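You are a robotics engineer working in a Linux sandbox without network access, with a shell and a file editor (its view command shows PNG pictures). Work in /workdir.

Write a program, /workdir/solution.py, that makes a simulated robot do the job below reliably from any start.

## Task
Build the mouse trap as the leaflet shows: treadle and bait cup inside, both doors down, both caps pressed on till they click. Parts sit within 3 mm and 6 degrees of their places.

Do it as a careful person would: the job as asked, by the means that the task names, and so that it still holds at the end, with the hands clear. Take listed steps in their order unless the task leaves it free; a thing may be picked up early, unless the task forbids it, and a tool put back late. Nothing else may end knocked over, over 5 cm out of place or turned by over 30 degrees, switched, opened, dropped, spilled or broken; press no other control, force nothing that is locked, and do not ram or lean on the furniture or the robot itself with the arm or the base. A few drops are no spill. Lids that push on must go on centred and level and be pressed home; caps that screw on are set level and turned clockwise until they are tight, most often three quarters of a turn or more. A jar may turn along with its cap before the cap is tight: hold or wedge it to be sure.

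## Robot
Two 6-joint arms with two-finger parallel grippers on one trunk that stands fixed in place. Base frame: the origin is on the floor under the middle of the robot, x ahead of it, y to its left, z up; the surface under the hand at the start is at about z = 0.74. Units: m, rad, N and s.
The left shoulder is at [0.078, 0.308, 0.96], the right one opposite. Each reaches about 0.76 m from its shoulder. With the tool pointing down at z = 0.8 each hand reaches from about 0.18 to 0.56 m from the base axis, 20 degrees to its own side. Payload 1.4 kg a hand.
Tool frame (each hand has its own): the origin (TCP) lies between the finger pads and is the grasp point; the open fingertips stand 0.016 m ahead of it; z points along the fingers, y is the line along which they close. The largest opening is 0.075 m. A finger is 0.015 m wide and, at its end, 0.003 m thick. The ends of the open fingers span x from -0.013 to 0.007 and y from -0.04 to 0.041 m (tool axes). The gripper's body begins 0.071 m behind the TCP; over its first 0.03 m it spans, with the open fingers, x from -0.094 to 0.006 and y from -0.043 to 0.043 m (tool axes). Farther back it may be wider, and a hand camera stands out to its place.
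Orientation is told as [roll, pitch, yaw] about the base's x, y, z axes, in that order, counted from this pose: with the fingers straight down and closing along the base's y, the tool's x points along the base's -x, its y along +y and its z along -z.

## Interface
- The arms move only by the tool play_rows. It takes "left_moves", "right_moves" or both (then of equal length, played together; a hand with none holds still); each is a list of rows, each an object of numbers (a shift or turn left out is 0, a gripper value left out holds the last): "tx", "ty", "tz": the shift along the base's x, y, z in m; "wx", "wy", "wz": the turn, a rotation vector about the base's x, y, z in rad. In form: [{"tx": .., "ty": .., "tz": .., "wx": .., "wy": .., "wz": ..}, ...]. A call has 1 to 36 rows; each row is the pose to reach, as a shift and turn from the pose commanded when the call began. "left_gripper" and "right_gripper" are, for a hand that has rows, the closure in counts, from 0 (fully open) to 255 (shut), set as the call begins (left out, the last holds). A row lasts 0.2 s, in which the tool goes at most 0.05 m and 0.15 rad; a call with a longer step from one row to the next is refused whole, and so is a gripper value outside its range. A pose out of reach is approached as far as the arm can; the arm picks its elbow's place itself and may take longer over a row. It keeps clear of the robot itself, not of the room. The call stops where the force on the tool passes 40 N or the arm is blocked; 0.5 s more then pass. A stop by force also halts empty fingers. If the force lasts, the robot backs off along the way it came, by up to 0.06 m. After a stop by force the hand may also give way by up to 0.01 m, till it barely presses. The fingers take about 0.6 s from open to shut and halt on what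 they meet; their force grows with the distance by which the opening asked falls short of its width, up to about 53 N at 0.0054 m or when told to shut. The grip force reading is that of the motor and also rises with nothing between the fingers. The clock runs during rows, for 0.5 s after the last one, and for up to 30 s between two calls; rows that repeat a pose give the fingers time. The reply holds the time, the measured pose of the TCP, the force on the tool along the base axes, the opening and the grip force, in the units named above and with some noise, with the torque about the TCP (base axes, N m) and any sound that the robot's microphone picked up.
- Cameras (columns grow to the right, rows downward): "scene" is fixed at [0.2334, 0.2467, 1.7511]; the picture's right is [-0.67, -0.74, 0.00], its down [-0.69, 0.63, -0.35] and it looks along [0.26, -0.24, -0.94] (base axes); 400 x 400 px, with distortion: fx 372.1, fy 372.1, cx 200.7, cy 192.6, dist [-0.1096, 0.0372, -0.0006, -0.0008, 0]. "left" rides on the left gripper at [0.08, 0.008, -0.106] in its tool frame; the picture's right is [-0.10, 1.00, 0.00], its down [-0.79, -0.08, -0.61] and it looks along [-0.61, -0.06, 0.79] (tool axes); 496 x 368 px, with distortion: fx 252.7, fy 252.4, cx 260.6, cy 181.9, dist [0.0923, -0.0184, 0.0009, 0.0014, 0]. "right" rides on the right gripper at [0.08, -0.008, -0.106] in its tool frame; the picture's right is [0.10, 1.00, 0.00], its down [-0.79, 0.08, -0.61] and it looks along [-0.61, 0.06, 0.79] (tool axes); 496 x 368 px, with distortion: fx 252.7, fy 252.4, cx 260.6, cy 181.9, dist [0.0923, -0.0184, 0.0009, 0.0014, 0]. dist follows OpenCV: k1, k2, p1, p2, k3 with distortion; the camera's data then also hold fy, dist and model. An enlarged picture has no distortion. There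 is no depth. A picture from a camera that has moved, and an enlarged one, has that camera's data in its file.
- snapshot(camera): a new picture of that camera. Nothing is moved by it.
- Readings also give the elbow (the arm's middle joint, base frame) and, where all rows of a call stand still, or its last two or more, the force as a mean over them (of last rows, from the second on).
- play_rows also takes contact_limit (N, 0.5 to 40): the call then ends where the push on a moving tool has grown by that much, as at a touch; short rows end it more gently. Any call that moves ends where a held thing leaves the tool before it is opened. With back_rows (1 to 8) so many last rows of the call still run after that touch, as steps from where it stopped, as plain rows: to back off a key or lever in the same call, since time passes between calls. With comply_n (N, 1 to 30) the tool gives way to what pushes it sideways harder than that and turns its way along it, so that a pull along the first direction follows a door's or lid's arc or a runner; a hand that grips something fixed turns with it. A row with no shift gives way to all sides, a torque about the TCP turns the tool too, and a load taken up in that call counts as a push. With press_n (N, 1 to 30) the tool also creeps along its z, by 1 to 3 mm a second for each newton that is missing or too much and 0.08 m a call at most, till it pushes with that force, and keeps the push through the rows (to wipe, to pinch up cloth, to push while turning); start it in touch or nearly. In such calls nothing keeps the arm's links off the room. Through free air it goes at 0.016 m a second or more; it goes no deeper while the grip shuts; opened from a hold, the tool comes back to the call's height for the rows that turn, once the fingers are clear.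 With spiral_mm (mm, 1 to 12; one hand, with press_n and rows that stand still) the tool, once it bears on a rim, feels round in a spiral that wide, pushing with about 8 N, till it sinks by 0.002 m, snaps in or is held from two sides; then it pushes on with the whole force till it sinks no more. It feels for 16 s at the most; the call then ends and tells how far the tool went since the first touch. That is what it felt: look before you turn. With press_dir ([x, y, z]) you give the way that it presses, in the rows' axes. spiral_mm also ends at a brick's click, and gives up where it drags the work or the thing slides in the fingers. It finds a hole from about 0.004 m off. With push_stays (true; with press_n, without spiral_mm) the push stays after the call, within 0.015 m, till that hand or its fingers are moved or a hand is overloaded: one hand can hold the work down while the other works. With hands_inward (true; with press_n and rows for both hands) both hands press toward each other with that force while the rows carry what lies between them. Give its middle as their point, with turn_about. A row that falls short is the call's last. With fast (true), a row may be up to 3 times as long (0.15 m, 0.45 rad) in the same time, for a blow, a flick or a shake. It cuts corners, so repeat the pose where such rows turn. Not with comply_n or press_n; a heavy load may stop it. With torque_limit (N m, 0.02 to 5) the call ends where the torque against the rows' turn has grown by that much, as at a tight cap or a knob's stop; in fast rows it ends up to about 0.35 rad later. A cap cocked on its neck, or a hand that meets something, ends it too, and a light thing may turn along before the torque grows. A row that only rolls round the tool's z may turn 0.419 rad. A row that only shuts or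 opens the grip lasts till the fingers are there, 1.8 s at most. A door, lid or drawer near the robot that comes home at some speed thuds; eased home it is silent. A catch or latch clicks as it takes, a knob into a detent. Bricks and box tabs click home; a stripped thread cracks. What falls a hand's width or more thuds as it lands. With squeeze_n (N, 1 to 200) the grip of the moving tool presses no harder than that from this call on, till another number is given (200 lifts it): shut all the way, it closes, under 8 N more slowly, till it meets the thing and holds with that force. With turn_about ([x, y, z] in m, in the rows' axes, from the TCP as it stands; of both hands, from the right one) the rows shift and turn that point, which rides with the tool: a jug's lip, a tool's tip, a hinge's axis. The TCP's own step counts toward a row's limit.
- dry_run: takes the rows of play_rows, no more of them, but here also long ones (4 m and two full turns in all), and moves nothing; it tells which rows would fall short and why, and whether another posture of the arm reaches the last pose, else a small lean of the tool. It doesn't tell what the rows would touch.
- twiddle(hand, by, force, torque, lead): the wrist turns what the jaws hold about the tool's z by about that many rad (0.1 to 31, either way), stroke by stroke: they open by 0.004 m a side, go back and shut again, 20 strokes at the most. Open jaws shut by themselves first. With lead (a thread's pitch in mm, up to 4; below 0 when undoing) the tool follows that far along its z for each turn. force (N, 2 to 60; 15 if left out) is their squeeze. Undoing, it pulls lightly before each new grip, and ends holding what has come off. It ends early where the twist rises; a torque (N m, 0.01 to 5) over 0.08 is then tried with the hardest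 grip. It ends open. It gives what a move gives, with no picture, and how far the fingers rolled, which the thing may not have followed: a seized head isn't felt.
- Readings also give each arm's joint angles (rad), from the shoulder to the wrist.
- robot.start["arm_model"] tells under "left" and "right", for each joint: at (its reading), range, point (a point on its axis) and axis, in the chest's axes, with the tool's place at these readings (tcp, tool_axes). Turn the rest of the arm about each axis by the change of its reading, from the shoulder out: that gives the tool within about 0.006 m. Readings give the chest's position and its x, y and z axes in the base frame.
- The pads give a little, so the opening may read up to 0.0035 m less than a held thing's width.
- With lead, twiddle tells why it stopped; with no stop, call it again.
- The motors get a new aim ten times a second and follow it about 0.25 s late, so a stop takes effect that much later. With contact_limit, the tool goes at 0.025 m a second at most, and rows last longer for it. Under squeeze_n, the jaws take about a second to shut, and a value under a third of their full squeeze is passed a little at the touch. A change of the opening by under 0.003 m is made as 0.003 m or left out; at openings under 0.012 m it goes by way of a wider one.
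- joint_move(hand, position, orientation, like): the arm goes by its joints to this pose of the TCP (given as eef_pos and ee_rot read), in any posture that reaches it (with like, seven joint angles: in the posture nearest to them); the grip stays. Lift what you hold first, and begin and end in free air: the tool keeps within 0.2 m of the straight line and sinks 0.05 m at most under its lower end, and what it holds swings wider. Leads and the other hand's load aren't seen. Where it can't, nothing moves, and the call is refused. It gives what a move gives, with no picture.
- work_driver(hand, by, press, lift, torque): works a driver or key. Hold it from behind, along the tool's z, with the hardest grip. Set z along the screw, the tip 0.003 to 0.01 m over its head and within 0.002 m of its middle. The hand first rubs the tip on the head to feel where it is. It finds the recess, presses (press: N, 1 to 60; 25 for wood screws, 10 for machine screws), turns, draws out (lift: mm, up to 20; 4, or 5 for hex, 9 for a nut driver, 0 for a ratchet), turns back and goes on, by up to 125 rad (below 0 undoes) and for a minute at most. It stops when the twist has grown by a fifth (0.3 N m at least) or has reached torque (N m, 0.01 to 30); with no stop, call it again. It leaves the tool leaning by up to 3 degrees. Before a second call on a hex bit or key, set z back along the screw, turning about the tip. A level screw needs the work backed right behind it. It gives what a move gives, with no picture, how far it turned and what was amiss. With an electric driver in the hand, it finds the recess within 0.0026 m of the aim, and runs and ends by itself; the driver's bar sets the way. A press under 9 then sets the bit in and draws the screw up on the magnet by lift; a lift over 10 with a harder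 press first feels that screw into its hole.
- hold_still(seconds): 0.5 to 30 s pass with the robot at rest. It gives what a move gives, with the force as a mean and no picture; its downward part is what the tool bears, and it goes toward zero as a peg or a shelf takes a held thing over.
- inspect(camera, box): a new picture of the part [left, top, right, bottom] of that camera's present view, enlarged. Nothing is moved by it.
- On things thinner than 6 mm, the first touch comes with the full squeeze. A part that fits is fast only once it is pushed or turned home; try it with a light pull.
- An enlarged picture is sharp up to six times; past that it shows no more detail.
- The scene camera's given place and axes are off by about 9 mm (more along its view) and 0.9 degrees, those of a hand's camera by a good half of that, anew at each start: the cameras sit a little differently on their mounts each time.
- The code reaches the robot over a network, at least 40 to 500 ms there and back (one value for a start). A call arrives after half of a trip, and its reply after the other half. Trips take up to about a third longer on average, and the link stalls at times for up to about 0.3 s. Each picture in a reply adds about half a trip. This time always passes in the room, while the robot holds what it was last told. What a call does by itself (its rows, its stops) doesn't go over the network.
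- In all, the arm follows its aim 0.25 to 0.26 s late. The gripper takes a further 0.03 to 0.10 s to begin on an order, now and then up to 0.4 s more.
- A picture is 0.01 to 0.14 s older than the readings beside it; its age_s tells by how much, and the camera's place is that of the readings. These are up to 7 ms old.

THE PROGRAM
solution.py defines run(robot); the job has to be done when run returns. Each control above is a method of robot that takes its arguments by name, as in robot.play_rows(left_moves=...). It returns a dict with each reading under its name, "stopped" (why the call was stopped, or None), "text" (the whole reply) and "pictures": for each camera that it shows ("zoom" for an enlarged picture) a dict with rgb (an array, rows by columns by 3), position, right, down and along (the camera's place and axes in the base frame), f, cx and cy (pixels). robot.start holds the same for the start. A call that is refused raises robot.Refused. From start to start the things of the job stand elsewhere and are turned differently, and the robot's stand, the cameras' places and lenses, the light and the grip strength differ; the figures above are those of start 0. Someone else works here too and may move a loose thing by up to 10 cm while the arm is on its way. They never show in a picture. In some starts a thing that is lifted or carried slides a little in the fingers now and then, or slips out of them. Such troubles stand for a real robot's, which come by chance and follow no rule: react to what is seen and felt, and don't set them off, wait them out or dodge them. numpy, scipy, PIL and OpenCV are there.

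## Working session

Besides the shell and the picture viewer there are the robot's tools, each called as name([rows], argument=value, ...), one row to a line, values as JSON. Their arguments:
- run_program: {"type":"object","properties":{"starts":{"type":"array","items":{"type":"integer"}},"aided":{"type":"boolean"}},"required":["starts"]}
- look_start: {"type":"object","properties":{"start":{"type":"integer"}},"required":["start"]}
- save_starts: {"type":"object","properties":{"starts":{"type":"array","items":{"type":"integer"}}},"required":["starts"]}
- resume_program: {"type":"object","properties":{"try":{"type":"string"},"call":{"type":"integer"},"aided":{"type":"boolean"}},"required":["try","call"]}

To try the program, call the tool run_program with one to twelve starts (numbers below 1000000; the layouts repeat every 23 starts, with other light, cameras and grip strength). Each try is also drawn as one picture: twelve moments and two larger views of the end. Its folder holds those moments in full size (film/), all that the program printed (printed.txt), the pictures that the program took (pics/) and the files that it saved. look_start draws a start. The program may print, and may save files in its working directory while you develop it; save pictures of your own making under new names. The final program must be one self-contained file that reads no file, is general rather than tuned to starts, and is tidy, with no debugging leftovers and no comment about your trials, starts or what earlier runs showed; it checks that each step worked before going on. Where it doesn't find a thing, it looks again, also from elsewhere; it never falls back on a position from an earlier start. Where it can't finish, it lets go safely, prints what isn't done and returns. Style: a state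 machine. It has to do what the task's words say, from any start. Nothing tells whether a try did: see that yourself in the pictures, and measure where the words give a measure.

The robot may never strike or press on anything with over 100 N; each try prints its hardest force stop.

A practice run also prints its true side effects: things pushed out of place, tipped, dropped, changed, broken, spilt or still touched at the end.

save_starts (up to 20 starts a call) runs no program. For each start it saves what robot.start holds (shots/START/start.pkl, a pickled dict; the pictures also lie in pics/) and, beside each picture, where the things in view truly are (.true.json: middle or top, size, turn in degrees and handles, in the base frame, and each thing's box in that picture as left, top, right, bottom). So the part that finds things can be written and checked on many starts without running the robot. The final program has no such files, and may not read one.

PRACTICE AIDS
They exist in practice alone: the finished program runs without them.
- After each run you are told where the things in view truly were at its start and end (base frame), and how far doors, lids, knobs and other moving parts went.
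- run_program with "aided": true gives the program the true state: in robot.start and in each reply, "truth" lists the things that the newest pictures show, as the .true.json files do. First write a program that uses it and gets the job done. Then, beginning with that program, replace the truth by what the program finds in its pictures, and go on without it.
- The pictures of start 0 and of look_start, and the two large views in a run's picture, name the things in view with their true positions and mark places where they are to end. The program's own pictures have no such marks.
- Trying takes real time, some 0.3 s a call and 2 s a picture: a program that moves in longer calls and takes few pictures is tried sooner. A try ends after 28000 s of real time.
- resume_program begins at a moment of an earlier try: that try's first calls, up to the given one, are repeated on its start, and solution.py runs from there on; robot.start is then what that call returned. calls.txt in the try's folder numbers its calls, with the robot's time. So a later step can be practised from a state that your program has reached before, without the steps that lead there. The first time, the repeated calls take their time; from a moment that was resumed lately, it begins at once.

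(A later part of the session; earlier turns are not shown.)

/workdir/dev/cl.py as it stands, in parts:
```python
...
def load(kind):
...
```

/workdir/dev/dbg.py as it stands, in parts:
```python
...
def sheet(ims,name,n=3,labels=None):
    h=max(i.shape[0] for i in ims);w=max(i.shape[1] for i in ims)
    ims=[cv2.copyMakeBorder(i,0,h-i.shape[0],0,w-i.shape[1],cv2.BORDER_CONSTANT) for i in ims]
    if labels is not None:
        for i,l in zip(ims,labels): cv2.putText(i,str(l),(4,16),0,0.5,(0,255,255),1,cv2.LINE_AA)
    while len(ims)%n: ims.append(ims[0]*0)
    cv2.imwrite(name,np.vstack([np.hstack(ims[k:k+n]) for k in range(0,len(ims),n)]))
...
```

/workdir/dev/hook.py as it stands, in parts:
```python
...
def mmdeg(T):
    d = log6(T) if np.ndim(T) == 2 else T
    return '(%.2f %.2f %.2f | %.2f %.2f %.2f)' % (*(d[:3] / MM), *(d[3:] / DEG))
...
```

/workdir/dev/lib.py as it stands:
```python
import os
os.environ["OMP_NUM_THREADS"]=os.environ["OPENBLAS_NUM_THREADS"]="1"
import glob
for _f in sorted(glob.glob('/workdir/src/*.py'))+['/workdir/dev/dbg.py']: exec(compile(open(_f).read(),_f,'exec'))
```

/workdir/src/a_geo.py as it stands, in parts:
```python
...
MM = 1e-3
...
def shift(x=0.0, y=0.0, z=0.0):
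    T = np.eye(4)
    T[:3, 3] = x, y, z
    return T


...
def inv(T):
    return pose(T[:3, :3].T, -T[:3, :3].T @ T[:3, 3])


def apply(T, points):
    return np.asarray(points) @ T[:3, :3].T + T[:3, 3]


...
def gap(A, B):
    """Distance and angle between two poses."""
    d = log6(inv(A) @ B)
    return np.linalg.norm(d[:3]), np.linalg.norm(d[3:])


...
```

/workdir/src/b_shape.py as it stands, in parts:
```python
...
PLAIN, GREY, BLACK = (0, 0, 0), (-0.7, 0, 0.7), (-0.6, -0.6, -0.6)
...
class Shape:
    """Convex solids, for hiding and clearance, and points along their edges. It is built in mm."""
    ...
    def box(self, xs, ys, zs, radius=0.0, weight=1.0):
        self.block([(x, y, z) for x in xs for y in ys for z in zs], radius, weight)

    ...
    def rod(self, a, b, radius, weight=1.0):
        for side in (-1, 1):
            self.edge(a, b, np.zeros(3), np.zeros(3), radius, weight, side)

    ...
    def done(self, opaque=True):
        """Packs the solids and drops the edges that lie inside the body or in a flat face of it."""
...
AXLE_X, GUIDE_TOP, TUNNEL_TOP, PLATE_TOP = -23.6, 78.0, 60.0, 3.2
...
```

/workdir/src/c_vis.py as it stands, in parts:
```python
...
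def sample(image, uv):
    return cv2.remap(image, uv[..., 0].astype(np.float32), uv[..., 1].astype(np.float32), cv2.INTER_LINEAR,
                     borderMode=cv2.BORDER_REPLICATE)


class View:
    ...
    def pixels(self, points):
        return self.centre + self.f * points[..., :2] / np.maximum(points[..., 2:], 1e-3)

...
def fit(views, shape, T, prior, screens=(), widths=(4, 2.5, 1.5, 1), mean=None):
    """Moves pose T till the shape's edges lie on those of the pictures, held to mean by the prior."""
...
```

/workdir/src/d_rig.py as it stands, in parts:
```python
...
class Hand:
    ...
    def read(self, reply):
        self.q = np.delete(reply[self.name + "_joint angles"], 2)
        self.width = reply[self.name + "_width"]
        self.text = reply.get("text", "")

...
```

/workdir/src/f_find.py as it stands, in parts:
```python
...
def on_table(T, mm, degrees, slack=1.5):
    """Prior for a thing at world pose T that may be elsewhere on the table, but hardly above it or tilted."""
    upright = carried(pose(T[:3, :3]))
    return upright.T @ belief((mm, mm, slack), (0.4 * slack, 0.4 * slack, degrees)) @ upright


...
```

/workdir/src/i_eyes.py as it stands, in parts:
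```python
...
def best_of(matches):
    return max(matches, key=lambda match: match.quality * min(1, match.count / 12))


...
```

View /workdir/dev/o.png

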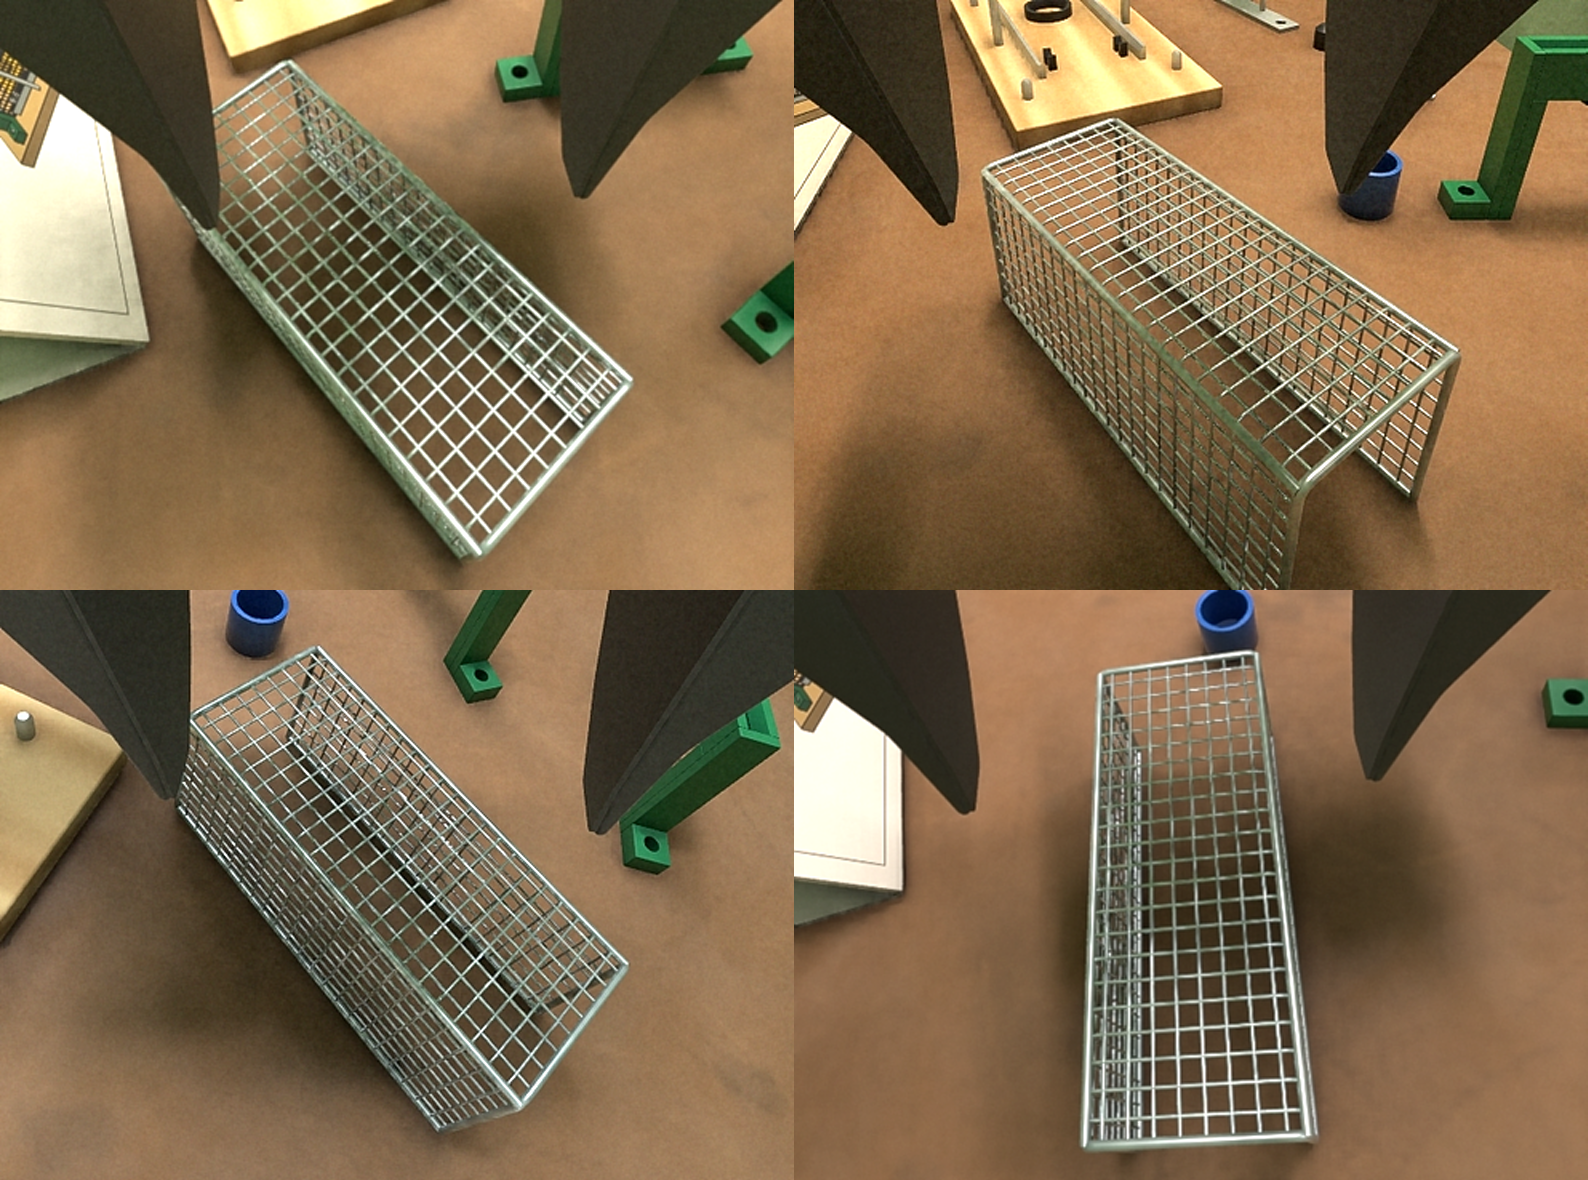

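```bash
cd /workdir && cat > /tmp/a.py <<'E'
exec(open('/workdir/dev/cl.py').read())
def tunnel(x=68.7,y=26.7,z=58.7,r=1.2,z0=1.2,r2=1.3):
    s = Shape(4.0, GREY)
    s.box((-70, 70), (-28, 28), (58, TUNNEL_TOP), weight=0)
    for b in (-1, 1):
        s.box((-70, 70), (b * 26, b * 28), (0, TUNNEL_TOP), weight=0)
        s.rod((-x, b * y, z), (x, b * y, z), r)
        s.rod((-x, b * y, z0), (x, b * y, z0), r)
        s.rod((b * x, -y, z), (b * x, y, z), r2)
        for a in (-1, 1):
            s.rod((a * x, b * y, z0), (a * x, b * y, z), r2)
    return s.done(opaque=False)
D=load('tunnel');sh=tunnel();ims=[];out=[]
for n,d in enumerate(D):
    T=inv(d['camera'])@d['T'];pr=on_table(d['T'],8,4,2)
    ms=[fit(d['views'],sh,T@shift(x*MM,y*MM),pr,d['screens'],(4,2.5,1.5,1),T) for x in (-9,-6,-3,0,3,6,9) for y in (-6,-3,0,3,6)]
    m=best_of(ms);others=[o.quality for o in ms if gap(o.T,m.T)[0]>3*MM]
    el=-np.degrees(np.arcsin(d['camera'][2,2]))
    print(n,'%.2f %.2f'%(m.quality,max(others)),mmdeg(inv(T)@m.T),'el %.0f'%el,sum(gap(o.T,m.T)[0]<1.5*MM for o in ms));out.append(m.T)
    if el>35 and len(ims)<4:
        x,y=np.meshgrid(np.arange(-75,75,0.1),np.arange(-30,30,0.1));P=np.dstack([x,y,x*0+59])*MM
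        ims.append(sample(d['view'].rgb[:,:,::-1].copy(),d['view'].pixels(apply(m.T,P)))[::2,::2].copy())
pickle.dump(out,open('/tmp/tun.pkl','wb'))
sheet(ims,'/workdir/dev/o.png',2)
E
python /tmp/a.py
```

```text
0 0.58 0.57 (0.10 -2.18 -1.07 | -0.15 -0.58 0.09) el 0 9
1 0.61 0.61 (-0.46 -3.16 -1.30 | -0.39 0.21 -0.13) el 8 13
2 0.63 0.58 (1.07 -2.26 0.80 | 0.32 0.27 0.11) el 56 9
3 0.68 0.60 (0.55 -3.92 -2.90 | -0.09 -0.54 0.11) el 25 13
4 0.60 0.56 (1.30 -2.80 -2.03 | -1.01 -1.76 0.26) el 50 10
5 0.69 0.60 (-0.55 -1.54 -1.02 | -0.40 -0.43 0.03) el 35 12
6 0.66 0.59 (0.09 -1.53 0.41 | 0.21 -0.22 -0.01) el 24 10
7 0.66 0.60 (10.48 0.27 -2.41 | 1.22 -1.06 0.18) el -2 3
8 0.64 0.53 (9.38 2.42 -2.85 | -0.04 -0.76 -0.55) el 18 8
9 0.61 0.52 (9.72 2.93 -4.12 | 0.63 -0.33 -0.45) el 30 4
10 0.61 0.51 (9.50 1.91 -3.03 | -1.50 -0.24 -0.64) el 53 4
11 0.71 0.64 (6.29 2.91 -0.78 | 0.50 -0.35 -0.11) el 3 10
12 0.63 0.61 (-0.48 0.09 -4.76 | -0.12 -1.54 -0.50) el 3 9
13 0.63 0.54 (9.54 1.88 -2.23 | 0.73 -0.19 -0.45) el 59 6
14 0.61 0.59 (-4.00 -2.16 0.04 | -1.13 -0.37 1.24) el -2 3
15 0.67 0.60 (-1.34 0.20 -0.58 | 1.46 -0.08 2.03) el 13 16
16 0.66 0.59 (0.87 -3.60 -1.22 | -0.62 -0.25 1.94) el 34 7
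17 0.67 0.62 (-1.24 -3.10 -0.05 | -1.32 0.21 1.64) el 51 10
18 0.70 0.61 (-0.15 -1.43 -2.67 | 0.88 0.03 1.94) el 40 5
19 0.62 0.59 (-5.72 -1.99 -1.51 | 0.00 -0.25 1.90) el -1 5
20 0.63 0.58 (-0.31 -2.36 -1.23 | -0.09 -0.33 1.65) el 5 12
21 0.67 0.64 (1.78 0.89 0.03 | 1.40 -0.31 0.86) el -2 12
22 0.60 0.57 (3.63 1.09 -0.05 | 0.42 0.05 0.99) el 4 16
23 0.70 0.70 (2.37 1.33 0.55 | -0.90 -0.18 1.08) el 57 12
24 0.65 0.50 (1.30 -0.49 0.15 | -0.29 -0.38 0.61) el 33 12
25 0.61 0.55 (2.32 0.39 -1.20 | -0.12 -0.15 1.11) el 13 9
26 0.62 0.55 (0.88 1.36 -0.41 | 0.63 -0.22 0.73) el 44 8
27 0.66 0.62 (3.33 -0.15 -2.52 | 0.74 0.12 0.72) el 34 1
```

View /workdir/dev/o.png

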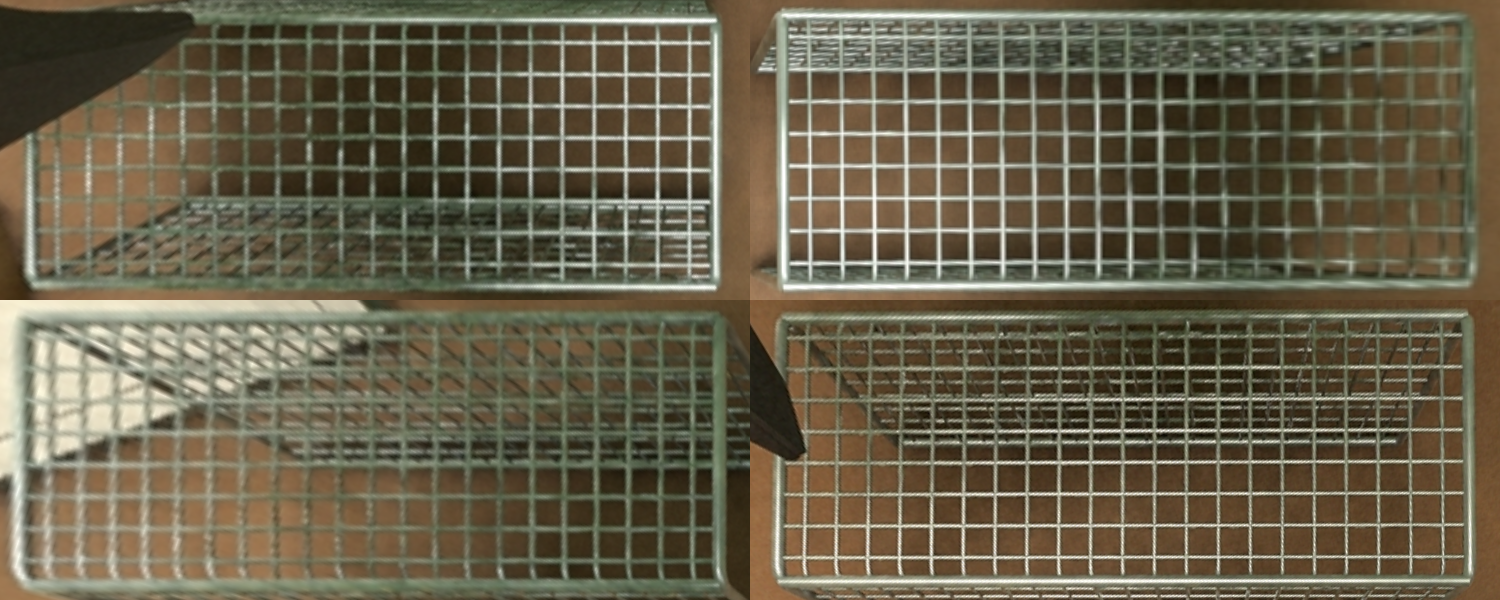

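```bash
cd /workdir && ls -la . src dev && wc -l src/*.py && cat src/a_geo.py src/b_shape.py
```

```text
.:
total 136
drwxr-xr-x  8 agent agent   4096 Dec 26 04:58 .
drwxr-xr-x 22 root  root    4096 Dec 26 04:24 ..
drwxr-xr-x  4 agent agent   4096 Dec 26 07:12 dev
drwxr-xr-x  2 agent agent   4096 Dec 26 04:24 pics
drwxr-xr-x 43 agent agent   4096 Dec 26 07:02 runs
drwxr-xr-x 25 agent agent   4096 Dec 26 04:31 shots
-rw-r--r--  1 agent agent 104217 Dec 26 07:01 solution.py
drwxr-xr-x  2 agent agent   4096 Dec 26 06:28 src
drwxr-xr-x  3 agent agent   4096 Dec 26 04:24 start0

dev:
total 5208
drwxr-xr-x 4 agent agent    4096 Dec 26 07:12 .
drwxr-xr-x 8 agent agent    4096 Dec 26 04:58 ..
-rwxr-xr-x 1 agent agent     314 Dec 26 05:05 build.sh
-rw-r--r-- 1 agent agent  162454 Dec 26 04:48 cal.pkl
-rw-r--r-- 1 agent agent    3816 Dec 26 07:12 cl.py
-rw-r--r-- 1 agent agent    2232 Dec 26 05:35 col.py
-rw-r--r-- 1 agent agent    1872 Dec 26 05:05 dbg.py
-rw-r--r-- 1 agent agent     525 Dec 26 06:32 ed.py
-rw-r--r-- 1 agent agent    2151 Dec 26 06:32 hook.py
-rw-r--r-- 1 agent agent  173638 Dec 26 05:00 lay.png
-rw-r--r-- 1 agent agent    1198 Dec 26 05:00 lay.py
-rw-r--r-- 1 agent agent     206 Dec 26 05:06 lib.py
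-rw-r--r-- 1 agent agent    1542 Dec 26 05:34 mos.py
-rw-r--r-- 1 agent agent 1518061 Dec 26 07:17 o.png
-rw-r--r-- 1 agent agent 3349566 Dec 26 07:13 o2.png
drwxr-xr-x 2 agent agent    4096 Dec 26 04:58 old
-rw-r--r-- 1 agent agent     706 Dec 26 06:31 ov.py
-rw-r--r-- 1 agent agent     763 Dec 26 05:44 prep.py
drwxr-xr-x 2 agent agent    4096 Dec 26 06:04 sv
-rw-r--r-- 1 agent agent    1636 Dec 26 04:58 t1.py
-rw-r--r-- 1 agent agent    2242 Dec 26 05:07 t2.py
-rw-r--r-- 1 agent agent     837 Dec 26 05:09 t3.py
-rw-r--r-- 1 agent agent    1407 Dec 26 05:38 t4.py
-rw-r--r-- 1 agent agent     798 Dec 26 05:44 t5.py
-rw-r--r-- 1 agent agent    1904 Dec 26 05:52 t6.py
-rw-r--r-- 1 agent agent    1202 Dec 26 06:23 t7.py
-rw-r--r-- 1 agent agent    4549 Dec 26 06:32 trace.py
-rw-r--r-- 1 agent agent    1110 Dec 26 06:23 wl.py
-rw-r--r-- 1 agent agent    3271 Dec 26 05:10 x1.py
-rw-r--r-- 1 agent agent    3882 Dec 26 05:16 x2.py
-rw-r--r-- 1 agent agent    2059 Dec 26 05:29 x3.py
-rw-r--r-- 1 agent agent    2283 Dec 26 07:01 x4.py
-rw-r--r-- 1 agent agent    1140 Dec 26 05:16 xh.py

src:
total 128
drwxr-xr-x 2 agent agent  4096 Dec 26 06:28 .
drwxr-xr-x 8 agent agent  4096 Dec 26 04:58 ..
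-rw-r--r-- 1 agent agent  5952 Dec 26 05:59 a_geo.py
-rw-r--r-- 1 agent agent 13395 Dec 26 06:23 b_shape.py
-rw-r--r-- 1 agent agent 11303 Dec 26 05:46 c_vis.py
-rw-r--r-- 1 agent agent  9728 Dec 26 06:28 d_rig.py
-rw-r--r-- 1 agent agent  6043 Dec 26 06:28 e_kinds.py
-rw-r--r-- 1 agent agent 10421 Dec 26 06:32 f_find.py
-rw-r--r-- 1 agent agent  5756 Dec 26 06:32 g_world.py
-rw-r--r-- 1 agent agent 13832 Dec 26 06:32 h_plan.py
-rw-r--r-- 1 agent agent 10224 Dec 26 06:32 i_eyes.py
-rw-r--r-- 1 agent agent 13129 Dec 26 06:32 j_job.py
  171 src/a_geo.py
  301 src/b_shape.py
  225 src/c_vis.py
  214 src/d_rig.py
  111 src/e_kinds.py
  177 src/f_find.py
  119 src/g_world.py
  243 src/h_plan.py
  194 src/i_eyes.py
  317 src/j_job.py
 2072 total
"""Builds the mouse trap of the leaflet with two arms.

Every thing has a small solid model. The scene camera finds the things, the hand cameras measure them by
laying the models' edges on the pictures, and views of the board calibrate both arms as the work goes on.
A state machine plans each step, carries it out under the hand's camera and checks it before the next.
"""
from functools import lru_cache

import cv2
import numpy as np
from scipy.spatial import ConvexHull
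from scipy.spatial.transform import Rotation

MM = 1e-3
DEG = np.pi / 180
TABLE_Z = 0.74


# ---------------------------------------------------------------- poses

def unit(v):
    return v / np.maximum(np.linalg.norm(v, axis=-1, keepdims=True), 1e-12)


def turn(axis, angle):
    """Pose (or stack of poses) that turns about axis 0, 1 or 2."""
    c, s = np.cos(angle), np.sin(angle)
    i, j = (axis + 1) % 3, (axis + 2) % 3
    T = np.zeros(np.shape(angle) + (4, 4))
    T[..., axis, axis] = T[..., 3, 3] = 1
    T[..., i, i], T[..., i, j], T[..., j, i], T[..., j, j] = c, -s, s, c
    return T


def shift(x=0.0, y=0.0, z=0.0):
    T = np.eye(4)
    T[:3, 3] = x, y, z
    return T


def pose(R, p=(0, 0, 0)):
    T = shift(*p)
    T[:3, :3] = R
    return T


def flat(x, y, z, yaw):
    return shift(x, y, z) @ turn(2, yaw)


def yaw_of(T):
    return np.arctan2(T[1, 0] - T[0, 1], T[0, 0] + T[1, 1])


def inv(T):
    return pose(T[:3, :3].T, -T[:3, :3].T @ T[:3, 3])


def apply(T, points):
    return np.asarray(points) @ T[:3, :3].T + T[:3, 3]


def exp6(d):
    return pose(Rotation.from_rotvec(d[3:]).as_matrix(), d[:3])


def log6(T):
    return np.r_[T[:3, 3], Rotation.from_matrix(T[:3, :3]).as_rotvec()]


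def gap(A, B):
    """Distance and angle between two poses."""
    d = log6(inv(A) @ B)
    return np.linalg.norm(d[:3]), np.linalg.norm(d[3:])


def blend(A, B, share):
    return A @ exp6(share * log6(inv(A) @ B))


def carried(T):
    """Matrix that takes a small motion told in frame T into T's parent frame."""
    R, A = T[:3, :3], np.zeros((6, 6))
    A[:3, :3] = A[3:, 3:] = R
    A[:3, 3:] = np.cross(T[:3, 3], R.T).T
    return A


def belief(mm, degrees):
    """Information matrix of a pose from its uncertainty along and about its own axes."""
    return np.diag(1 / np.r_[np.ones(3) * mm * MM, np.ones(3) * degrees * DEG] ** 2)


# ---------------------------------------------------------------- arm kinematics

SIDE = {"left": 1.0, "right": -1.0}
DOWN = turn(1, np.pi)
LOW = np.array([-2.583, -1.536, 0.035, -1.536, 0.035, -2.059])
HIGH = np.array([3.019, 2.059, 3.054, 1.536, 3.107, 2.059])
UPPER_ARM, FOREARM, WRIST, TOOL = 0.264, (-0.06, 0, 0.245), 0.074, (0.044, 0, 0.1663)


def arm_base(name):
    return np.array([0.06, 0.3 * SIDE[name], 0.96])


def links(name, q):
    """Frames of the shoulder, elbow, both wrist joints and the tool."""
    s = SIDE[name]
    shoulder = shift(*arm_base(name)) @ turn(2, -s * q[..., 0]) @ shift(0.02) @ turn(1, q[..., 1])
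    elbow = shoulder @ shift(z=UPPER_ARM) @ turn(1, q[..., 2])
    pitch = elbow @ shift(*FOREARM) @ turn(1, q[..., 3])
    swing = pitch @ shift(z=WRIST) @ turn(0, s * (np.pi / 2 - q[..., 4]))
    return shoulder, elbow, pitch, swing, swing @ turn(2, -s * q[..., 5]) @ shift(*TOOL)


def forward(name, q):
    return links(name, q)[-1]


def inverse(name, T):
    """Joint angles for a tool pose or a stack of them; not a number where it is out of reach."""
    s, R = SIDE[name], T[..., :3, :3]
    w = T[..., :3, 3] - R @ TOOL - arm_base(name)
    heading = np.arctan2(w[..., 1], w[..., 0])
    R = turn(2, -heading)[..., :3, :3] @ R
    swing = np.arcsin(np.clip(-R[..., 1, 2], -1, 1))
    pitch = np.arctan2(R[..., 0, 2], R[..., 2, 2]) % (2 * np.pi)
    R = (turn(0, -swing) @ turn(1, -pitch))[..., :3, :3] @ R
    out, up = np.hypot(w[..., 0], w[..., 1]) - 0.02 - WRIST * np.sin(pitch), w[..., 2] - WRIST * np.cos(pitch)
    fore = np.linalg.norm(FOREARM)
    c = (out ** 2 + up ** 2 - UPPER_ARM ** 2 - fore ** 2) / (2 * UPPER_ARM * fore)
    bend = np.where(np.abs(c) <= 1, np.arccos(np.clip(c, -1, 1)), np.nan)
    shoulder = np.arctan2(out, up) - np.arctan2(fore * np.sin(bend), UPPER_ARM + fore * c)
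    elbow = bend + np.arctan2(-FOREARM[0], FOREARM[2])
    return np.stack([-s * heading, shoulder, elbow, pitch - shoulder - elbow, np.pi / 2 - s * swing,
                     -s * np.arctan2(R[..., 1, 0], R[..., 0, 0])], -1)


def within_limits(q, spare, elbow):
    return (q > LOW + spare).all(-1) & (q < HIGH - spare).all(-1) & (q[..., 2] > elbow)


def gravity_load(name, q):
    """Torque of the arm's weight on each joint, in N m."""
    frames = links(name, q)[:4]
    centres = [apply(T, c) for T, c in zip(frames, [(0, 0, 0.13), (-0.05, 0, 0.12), (0, 0, 0.05), (0, 0, 0.06)])]
    axes = [T[:3, 1] for T in frames[:3]] + [-SIDE[name] * frames[3][:3, 0]]
    load = np.zeros(6)
    for j, (T, axis) in enumerate(zip(frames, axes)):
        arm = sum(weight * (c - T[:3, 3]) for weight, c in zip((14.4, 9.6, 7.8, 7.4)[j:], centres[j:]))
        load[j + 1] = arm[0] * axis[1] - arm[1] * axis[0]
    return load


def tool_pose(p, yaw=0.0, lean=0.0):
    """The tool at p, its camera behind it as seen along yaw, its fingers leaning ahead by lean."""
    return flat(*p, yaw) @ turn(1, -lean) @ DOWN


# Balls that cover the arm: frame (as in links), centre and radius.
BALLS = ([(0, (0, 0, z), 0.046) for z in (0, 0.07, 0.14, 0.2, 0.264)]
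         + [(1, (-0.06, 0, z), 0.046) for z in (0.01, 0.07, 0.13, 0.19, 0.245)] + [(3, (0, 0, 0), 0.046)]
         + [(4, (-0.044, 0, -0.115), 0.04), (4, (-0.065, 0, -0.07), 0.055), (4, (-0.02, 0, -0.07), 0.055),
            (4, (-0.01, 0, -0.02), 0.048), (4, (0.085, 0, -0.117), 0.03)])
RADII, ARM_BALLS = np.array([radius for _, _, radius in BALLS]), 11


def balls(name, q):
    frames = links(name, q)
    return np.stack([frames[k][..., :3, :3] @ centre + frames[k][..., :3, 3] for k, centre, _ in BALLS], -2)

# ---------------------------------------------------------------- solid models

# Directions in log colour in which a material stands out from wood and table.
PLAIN, GREY, BLACK = (0, 0, 0), (-0.7, 0, 0.7), (-0.6, -0.6, -0.6)
GREEN, YELLOW, RED = (-0.7, 0.7, 0), (0.3, 0.5, -0.8), (0.7, -0.7, 0)
X, Y, Z = np.eye(3)


class Shape:
    """Convex solids, for hiding and clearance, and points along their edges. It is built in mm."""

    def __init__(self, step=3.0, cue=PLAIN):
        self.step, self.cue = step, cue
        self.solids, self.corners, self.rows, self.ribs = [], [], [], []

    def solid(self, points):
        """Adds a solid and returns its edges as (end, end, normal, normal)."""
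        hull = ConvexHull(np.array(points, float))
        N = hull.equations
        self.solids.append(N[np.unique(N.round(4) + 0.0, axis=0, return_index=True)[1]] * [1, 1, 1, MM])
        self.corners.append(hull.points[hull.vertices] * MM)
        edges = [(*hull.points[np.intersect1d(hull.simplices[i], hull.simplices[j])], N[i, :3], N[j, :3])
                 for i, near in enumerate(hull.neighbors) for j in near if j > i and N[i, :3] @ N[j, :3] < 0.999]
        self.ribs += [np.linspace(a, b, int(np.linalg.norm(b - a) / 4) + 2) * MM for a, b, _, _ in edges]
        return edges

    def mark(self, p, tangent, n1, n2, radius, limb, weight, hole=False):
        one = np.ones((len(p), 1))
        self.rows.append(np.hstack([p * MM, one * tangent, one * n1, one * n2,
                                    one * [radius * MM, limb, weight, hole], one * self.cue]))

    def edge(self, a, b, n1, n2, radius=0.0, weight=1.0, limb=0):
        a, b, n1, n2 = (np.array(v, float) for v in (a, b, n1, n2))
        count = max(1, int(np.linalg.norm(b - a) / self.step + 0.37))
        points = a + (np.arange(count)[:, None] + 0.5) / count * (b - a)
        self.mark(points - radius * (n1 + n2) / (1 + n1 @ n2), unit(b - a), n1, n2, radius, limb, weight)

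    def block(self, points, radius=0.0, weight=1.0):
        for edge in self.solid(points):
            if weight:
                self.edge(*edge, radius, weight)

    def box(self, xs, ys, zs, radius=0.0, weight=1.0):
        self.block([(x, y, z) for x in xs for y in ys for z in zs], radius, weight)

    def circle(self, centre, axis, radius, n1=(-1, 0), n2=(0, 1)):
        """n1 and n2 are the normals of its two faces as (outward, along the axis); left out, it is a hole."""
        count = max(12, int(2 * np.pi * radius / self.step))
        a = (np.arange(count)[:, None] + 0.5) * 2 * np.pi / count
        out = np.cos(a) * np.roll(axis, 1) + np.sin(a) * np.roll(axis, 2)
        m1, m2 = (unit(n[0] * out + n[1] * axis) for n in (n1, n2))
        self.mark(centre + radius * out, np.cross(axis, out), m1, m2, 0, 0, 1, hole=n1[0] < 0)

    def rod(self, a, b, radius, weight=1.0):
        for side in (-1, 1):
            self.edge(a, b, np.zeros(3), np.zeros(3), radius, weight, side)

    def lathe(self, foot, axis, profile, solid=True, seen=True):
        """A convex turned body; profile lists (radius, height) from the foot up."""
        a = np.arange(12)[:, None] * np.pi / 6
        out = np.cos(a) * np.roll(axis, 1) + np.sin(a) * np.roll(axis, 2)
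        if solid:
            self.solid(np.vstack([foot + h * axis + r * out for r, h in profile]))
        normals = [(0, -1)] + [(h1 - h0, r0 - r1) for (r0, h0), (r1, h1) in zip(profile, profile[1:])] + [(0, 1)]
        for k, (r, h) in enumerate(profile if seen else []):
            self.circle(foot + h * axis, axis, r, normals[k], normals[k + 1])
            if k and profile[k - 1][0] == r:
                self.rod(foot + profile[k - 1][1] * axis, foot + h * axis, r)

    def done(self, opaque=True):
        """Packs the solids and drops the edges that lie inside the body or in a flat face of it."""
        self.opaque = opaque and bool(self.solids)
        if self.solids:
            self.planes = np.vstack(self.solids)
            self.first = np.cumsum([0] + [len(s) for s in self.solids[:-1]])
            ribs = np.vstack(self.ribs)
            self.skin = ribs[np.unique(np.rint(ribs / (2.5 * MM)), axis=0, return_index=True)[1]]
            self.hull = np.vstack(self.corners)
            self.low, self.high = self.hull.min(0), self.hull.max(0)
            self.middle, self.size = (self.low + self.high) / 2, np.linalg.norm(self.high - self.low)
        if len(self.rows):
            E = np.vstack(self.rows)
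            if self.opaque:
                n1, n2 = E[:, 6:9], E[:, 9:12]
                sharp = E[:, :3] + E[:, 12:13] * (n1 + n2) / (1 + (n1 * n2).sum(1, keepdims=True))
                a, b, c = (self.distance(sharp + 0.15 * MM * d) < 0 for d in (n1 - n2, n2 - n1, n1 + n2))
                E = E[(E[:, 13] != 0) | (E[:, 15] != 0) | ~(a | b | c) | (c & (a != b))]
            self.rows = E
            self.points, self.tangent, self.n1, self.n2 = E[:, :3], E[:, 3:6], E[:, 6:9], E[:, 9:12]
            self.radius, self.limb, self.weight, self.cues = E[:, 12:13], E[:, 13], E[:, 14], E[:, 16:19]
            self.one_colour = len(np.unique(self.cues, axis=0)) == 1
        return self

    def distance(self, points):
        """A lower bound of each point's distance from the solids; below 0 inside."""
        return np.maximum.reduceat(points @ self.planes[:, :3].T + self.planes[:, 3], self.first, axis=1).min(1)

    def hides(self, eye, points, grow=0.0):
        """Which points this shape, grown a little, hides from the eye."""
        if not len(points):
            return np.zeros(0, bool)
        rate = (points - eye) @ self.planes[:, :3].T
        rate[np.abs(rate) < 1e-12] = 1e-12
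        s = (grow - self.planes[:, :3] @ eye - self.planes[:, 3]) / rate
        enter = np.maximum.reduceat(np.where(rate < 0, s, 0), self.first, axis=1)
        leave = np.minimum.reduceat(np.where(rate > 0, s, 1), self.first, axis=1)
        return (enter < leave).any(1)

    def contour(self, eye):
        """The edge points as the eye sees them: place, facing it, on an outline, outward direction."""
        view = unit(eye - self.points)
        f1, f2 = (self.n1 * view).sum(1), (self.n2 * view).sum(1)
        side, mid = unit(np.cross(self.tangent, view)), unit(self.n1 + self.n2)
        side *= np.where(self.limb != 0, self.limb, np.sign((side * mid).sum(1)))[:, None]
        rim = (self.limb != 0) | (f1 * f2 < 0)
        facing = (self.limb != 0) | (np.maximum(f1, f2) > 0.03)
        return self.points + self.radius * np.where(rim[:, None], side, mid), facing, rim, side


def joined(bodies):
    """One shape made of (shape, pose) pairs."""
    s = Shape()
    for shape, T in bodies:
        s.solids += [planes @ inv(T) for planes in shape.solids]
        s.corners += [apply(T, corners) for corners in shape.corners]
        s.ribs.append(apply(T, shape.skin))
        turned = [vectors @ T[:3, :3].T for vectors in (shape.tangent, shape.n1, shape.n2)]
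        s.rows.append(np.hstack([apply(T, shape.points), *turned, shape.rows[:, 12:]]))
    return s.done()


def apart(a, A, b, B, margin):
    """Whether shape a at pose A keeps that far from shape b at pose B."""
    T = inv(B) @ A
    if np.linalg.norm(apply(T, a.middle) - b.middle) > (a.size + b.size) / 2 + margin:
        return True
    for one, other, at in ((a, b, T), (b, a, inv(T))):
        P = apply(at, one.skin)
        P = P[((P > other.low - margin) & (P < other.high + margin)).all(1)]
        if len(P) and other.distance(P).min() < margin:
            return False
    return True


BOARD_TOP = 14.0
POST_Y, POST_TOP, GUIDE_X, FORK_X, RING_X = 43.0, 73.6, 78.8, -45.4, 38.0
AXLE_X, GUIDE_TOP, TUNNEL_TOP, PLATE_TOP = -23.6, 78.0, 60.0, 3.2


def board_shape():
    """Origin in the middle of the top face, x towards the ring."""
    s = Shape(3.0)
    s.box((-110, 110), (-58, 58), (-14, 0), 1.3, 0.7)
    for b in (-1, 1):
        s.cue = GREY
        s.lathe((0, b * POST_Y, 0), Z, [(3, 0), (3, POST_TOP - 1.4), (2, POST_TOP)])
        s.block([(x, b * y, z) for x in (-60, 60)
                 for y, z in [(28.6, 0), (32.6, 0), (32.6, 9), (30.5, 9), (28.6, 4.9)]], weight=0.6)
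        for a in (-1, 1):
            s.cue = GREY
            s.lathe((a * GUIDE_X, b * 44, 0), Z, [(2.9, 0), (2.9, 9.5), (1.7, 11)])
            s.cue = BLACK
            s.block([(FORK_X + a * x, b * y, z) for y in (19.7, 24.3)
                     for x, z in [(2.8, 0), (6.1, 0), (6.1, 9.1), (5.4, 9.1), (2.8, 5.2)]])
    s.lathe((RING_X, 0, 0), Z, [(16.4, 0), (16.4, 7)], solid=False)
    s.circle((RING_X, 0, 7), Z, 13.9)
    return s.done()


def treadle_shape():
    s = Shape(2.0, YELLOW)
    s.box((-24.6, 25.6), (-18.4, 18.4), (4.6, 6.1))
    s.box((-8.7, 11.8), (-1.8, 1.8), (6.1, 27.6), 0.4)
    s.box((20, 25), (-10, 10), (0, 4.6), weight=0)
    s.cue = GREY
    for b in (-1, 1):
        s.lathe((AXLE_X, b * 18.4, 2.3), b * Y, [(2.3, 0), (2.3, 3.6)])
    return s.done()


def cup_shape():
    s = Shape(2.0, GREY)
    s.lathe((0, 0, 0), Z, [(10.9, 0), (12, 1.4), (12, 23.9)])
    s.circle((0, 0, 23.9), Z, 9.9)
    return s.done()


def guide_shape():
    s = Shape(3.0, GREEN)
    for b in (-1, 1):
        s.box((-8, 8), (b * 32.2, b * 36.4), (0, GUIDE_TOP))
        s.box((-8, 8), (b * 36.4, b * 52), (0, 9.4))
        s.circle((0, b * 44, 9.4), Z, 3.45)
        s.box((b * 4.2, b * 8), (-26.2, 26.2), (57.8, GUIDE_TOP))
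        for a in (-1, 1):
            s.box((a * 4.2, a * 8), (b * 26.2, b * 32.2), (0, GUIDE_TOP))
    return s.done()


def tunnel_shape():
    s = Shape(4.0, GREY)
    x, y, z, r = 69, 27, 59, 1.0
    s.box((-70, 70), (-28, 28), (58, TUNNEL_TOP), weight=0)
    for b in (-1, 1):
        s.box((-70, 70), (b * 26, b * 28), (0, TUNNEL_TOP), weight=0)
        s.rod((-x, b * y, z), (x, b * y, z), r)
        s.rod((-x, b * y, r), (x, b * y, r), r)
        s.rod((b * x, -y, z), (b * x, y, z), r)
        for a in (-1, 1):
            s.rod((a * x, b * y, r), (a * x, b * y, z), r)
    return s.done(opaque=False)


def door_shape():
    s = Shape(3.0, GREY)
    s.box((-1.2, 1.2), (-31, 31), (0, 87.4))
    s.cue = RED
    s.box((-6.1, 6.1), (-19.6, 19.6), (86, 102), 1.5)
    return s.done()


def handle_shape():
    s = Shape(2.5, GREY)
    s.box((-9, 9), (-53, 53), (0, PLATE_TOP))
    for b in (-1, 1):
        s.circle((0, b * POST_Y, PLATE_TOP), Z, 3.76)
        s.rod((0, b * 22.1, 5), (0, b * 22.1, 26.5), 1.85)
        s.lathe((0, b * 22.1, PLATE_TOP), Z, [(1.85, 0), (1.85, 28)], seen=False)
    s.cue = PLAIN
    s.lathe((0, -17, 31.5), Y, [(6.45, 0), (6.45, 34)])
    return s.done()


def cap_shape():
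    s = Shape(1.5, BLACK)
    s.lathe((0, 0, 0), Z, [(7.5, 0), (7.5, 13.25), (4, 16.3)])
    return s.done()


def rack_shape():
    """The part of the rack that is round one door, in that door's frame."""
    s = Shape()
    s.box((-28, 28), (-44, 44), (-6, 19), weight=0)
    return s.done()


def leaflet_shape():
    """The sheet leans back towards +y on a stand; the origin is under the middle of the two."""
    s = Shape(12.0)
    sheet = [(-210, -96.5, 2), (210, -96.5, 2), (210, 52, 263), (-210, 52, 263)]
    face = unit(np.array([0, -261, 148.5]))
    s.block([corner - depth * face for corner in sheet for depth in (0, 1)], weight=0)
    s.block([(x, y, z) for x in (-205, 205) for y, z in [(-90, 0), (55, 258), (96.5, 0)]], weight=0)
    for a, b in zip(sheet, sheet[1:] + sheet[:1]):
        s.edge(a, b, face, unit(np.cross(np.subtract(b, a), face)) - 0.9 * face)
    return s.done(opaque=False)


def frame_shape():
    """The robot's cross bar, its mast and the feet of its arms, in the base frame."""
    s = Shape()
    s.box((-80, 161), (-435, 435), (797, 861), weight=0)
    s.box((-50, 10), (-30, 30), (861, 1500), weight=0)
    for b in (-1, 1):
        s.lathe((60, b * 300, 861), Z, [(45, 0), (45, 130)], seen=False)
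    return s.done()


def finger_outline(width):
    """The edges of both fingers that the hand's own camera sees, in the tool frame."""
    s = Shape(1.5, BLACK)
    w = width / MM / 2
    for b in (-1, 1):
        near = [(6.13, b * (w + 2.82), 15.7), (6.35, b * (w + 7.53), -11.1), (6.68, b * (w + 14.29), -28)]
        far = [(-4.68, b * w, 16.1), (-17.2, b * w, 2), (-32.63, b * (w + 1.05), -15)]
        for k in range(2):
            s.edge(near[k], near[k + 1], X, (-0.6, 0.8 * b, 0))
            s.edge(far[k], far[k + 1], -b * Y, unit(Z - X))
        s.edge((6, b * (w + 0.3), 16.41), (6, b * (w + 2.52), 16.41), X, Z, weight=3)
    return s.done()


@lru_cache(maxsize=None)
def gripper_of(opening, whole):
    s, w = Shape(), opening / 2
    levels = [(16.4, -4.7, 2.9), (-11, -29, 7.6), (-30, -50, 15.5), (-47, -86, 29), (-63, -90, 29)]
    for b in (-1, 1):
        for pair in zip(levels, levels[1:]):
            s.solid([(x, b * y, z) for z, far, thick in pair for x in (far, 6.5) for y in (w, w + thick)])
    s.box((-94, 7), (-50, 50), (-90, -56), weight=0)
    if whole:
        s.lathe((-44, 0, -195), Z, [(32, 0), (32, 105)], seen=False)
        s.box((-20, 80), (-14, 14), (-123, -110), weight=0)
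        s.solid([(88 + x, y, -117 + z) for y in (-21, 21) for x, z in [(17, 0), (-17, 0), (0, 17), (0, -17)]])
    return s.done()


def gripper_shape(width, whole=True):
    """Fingers and body in the tool frame; the whole of it also has the wrist and the camera."""
    return gripper_of(2 * round(width / MM / 2), whole)
```

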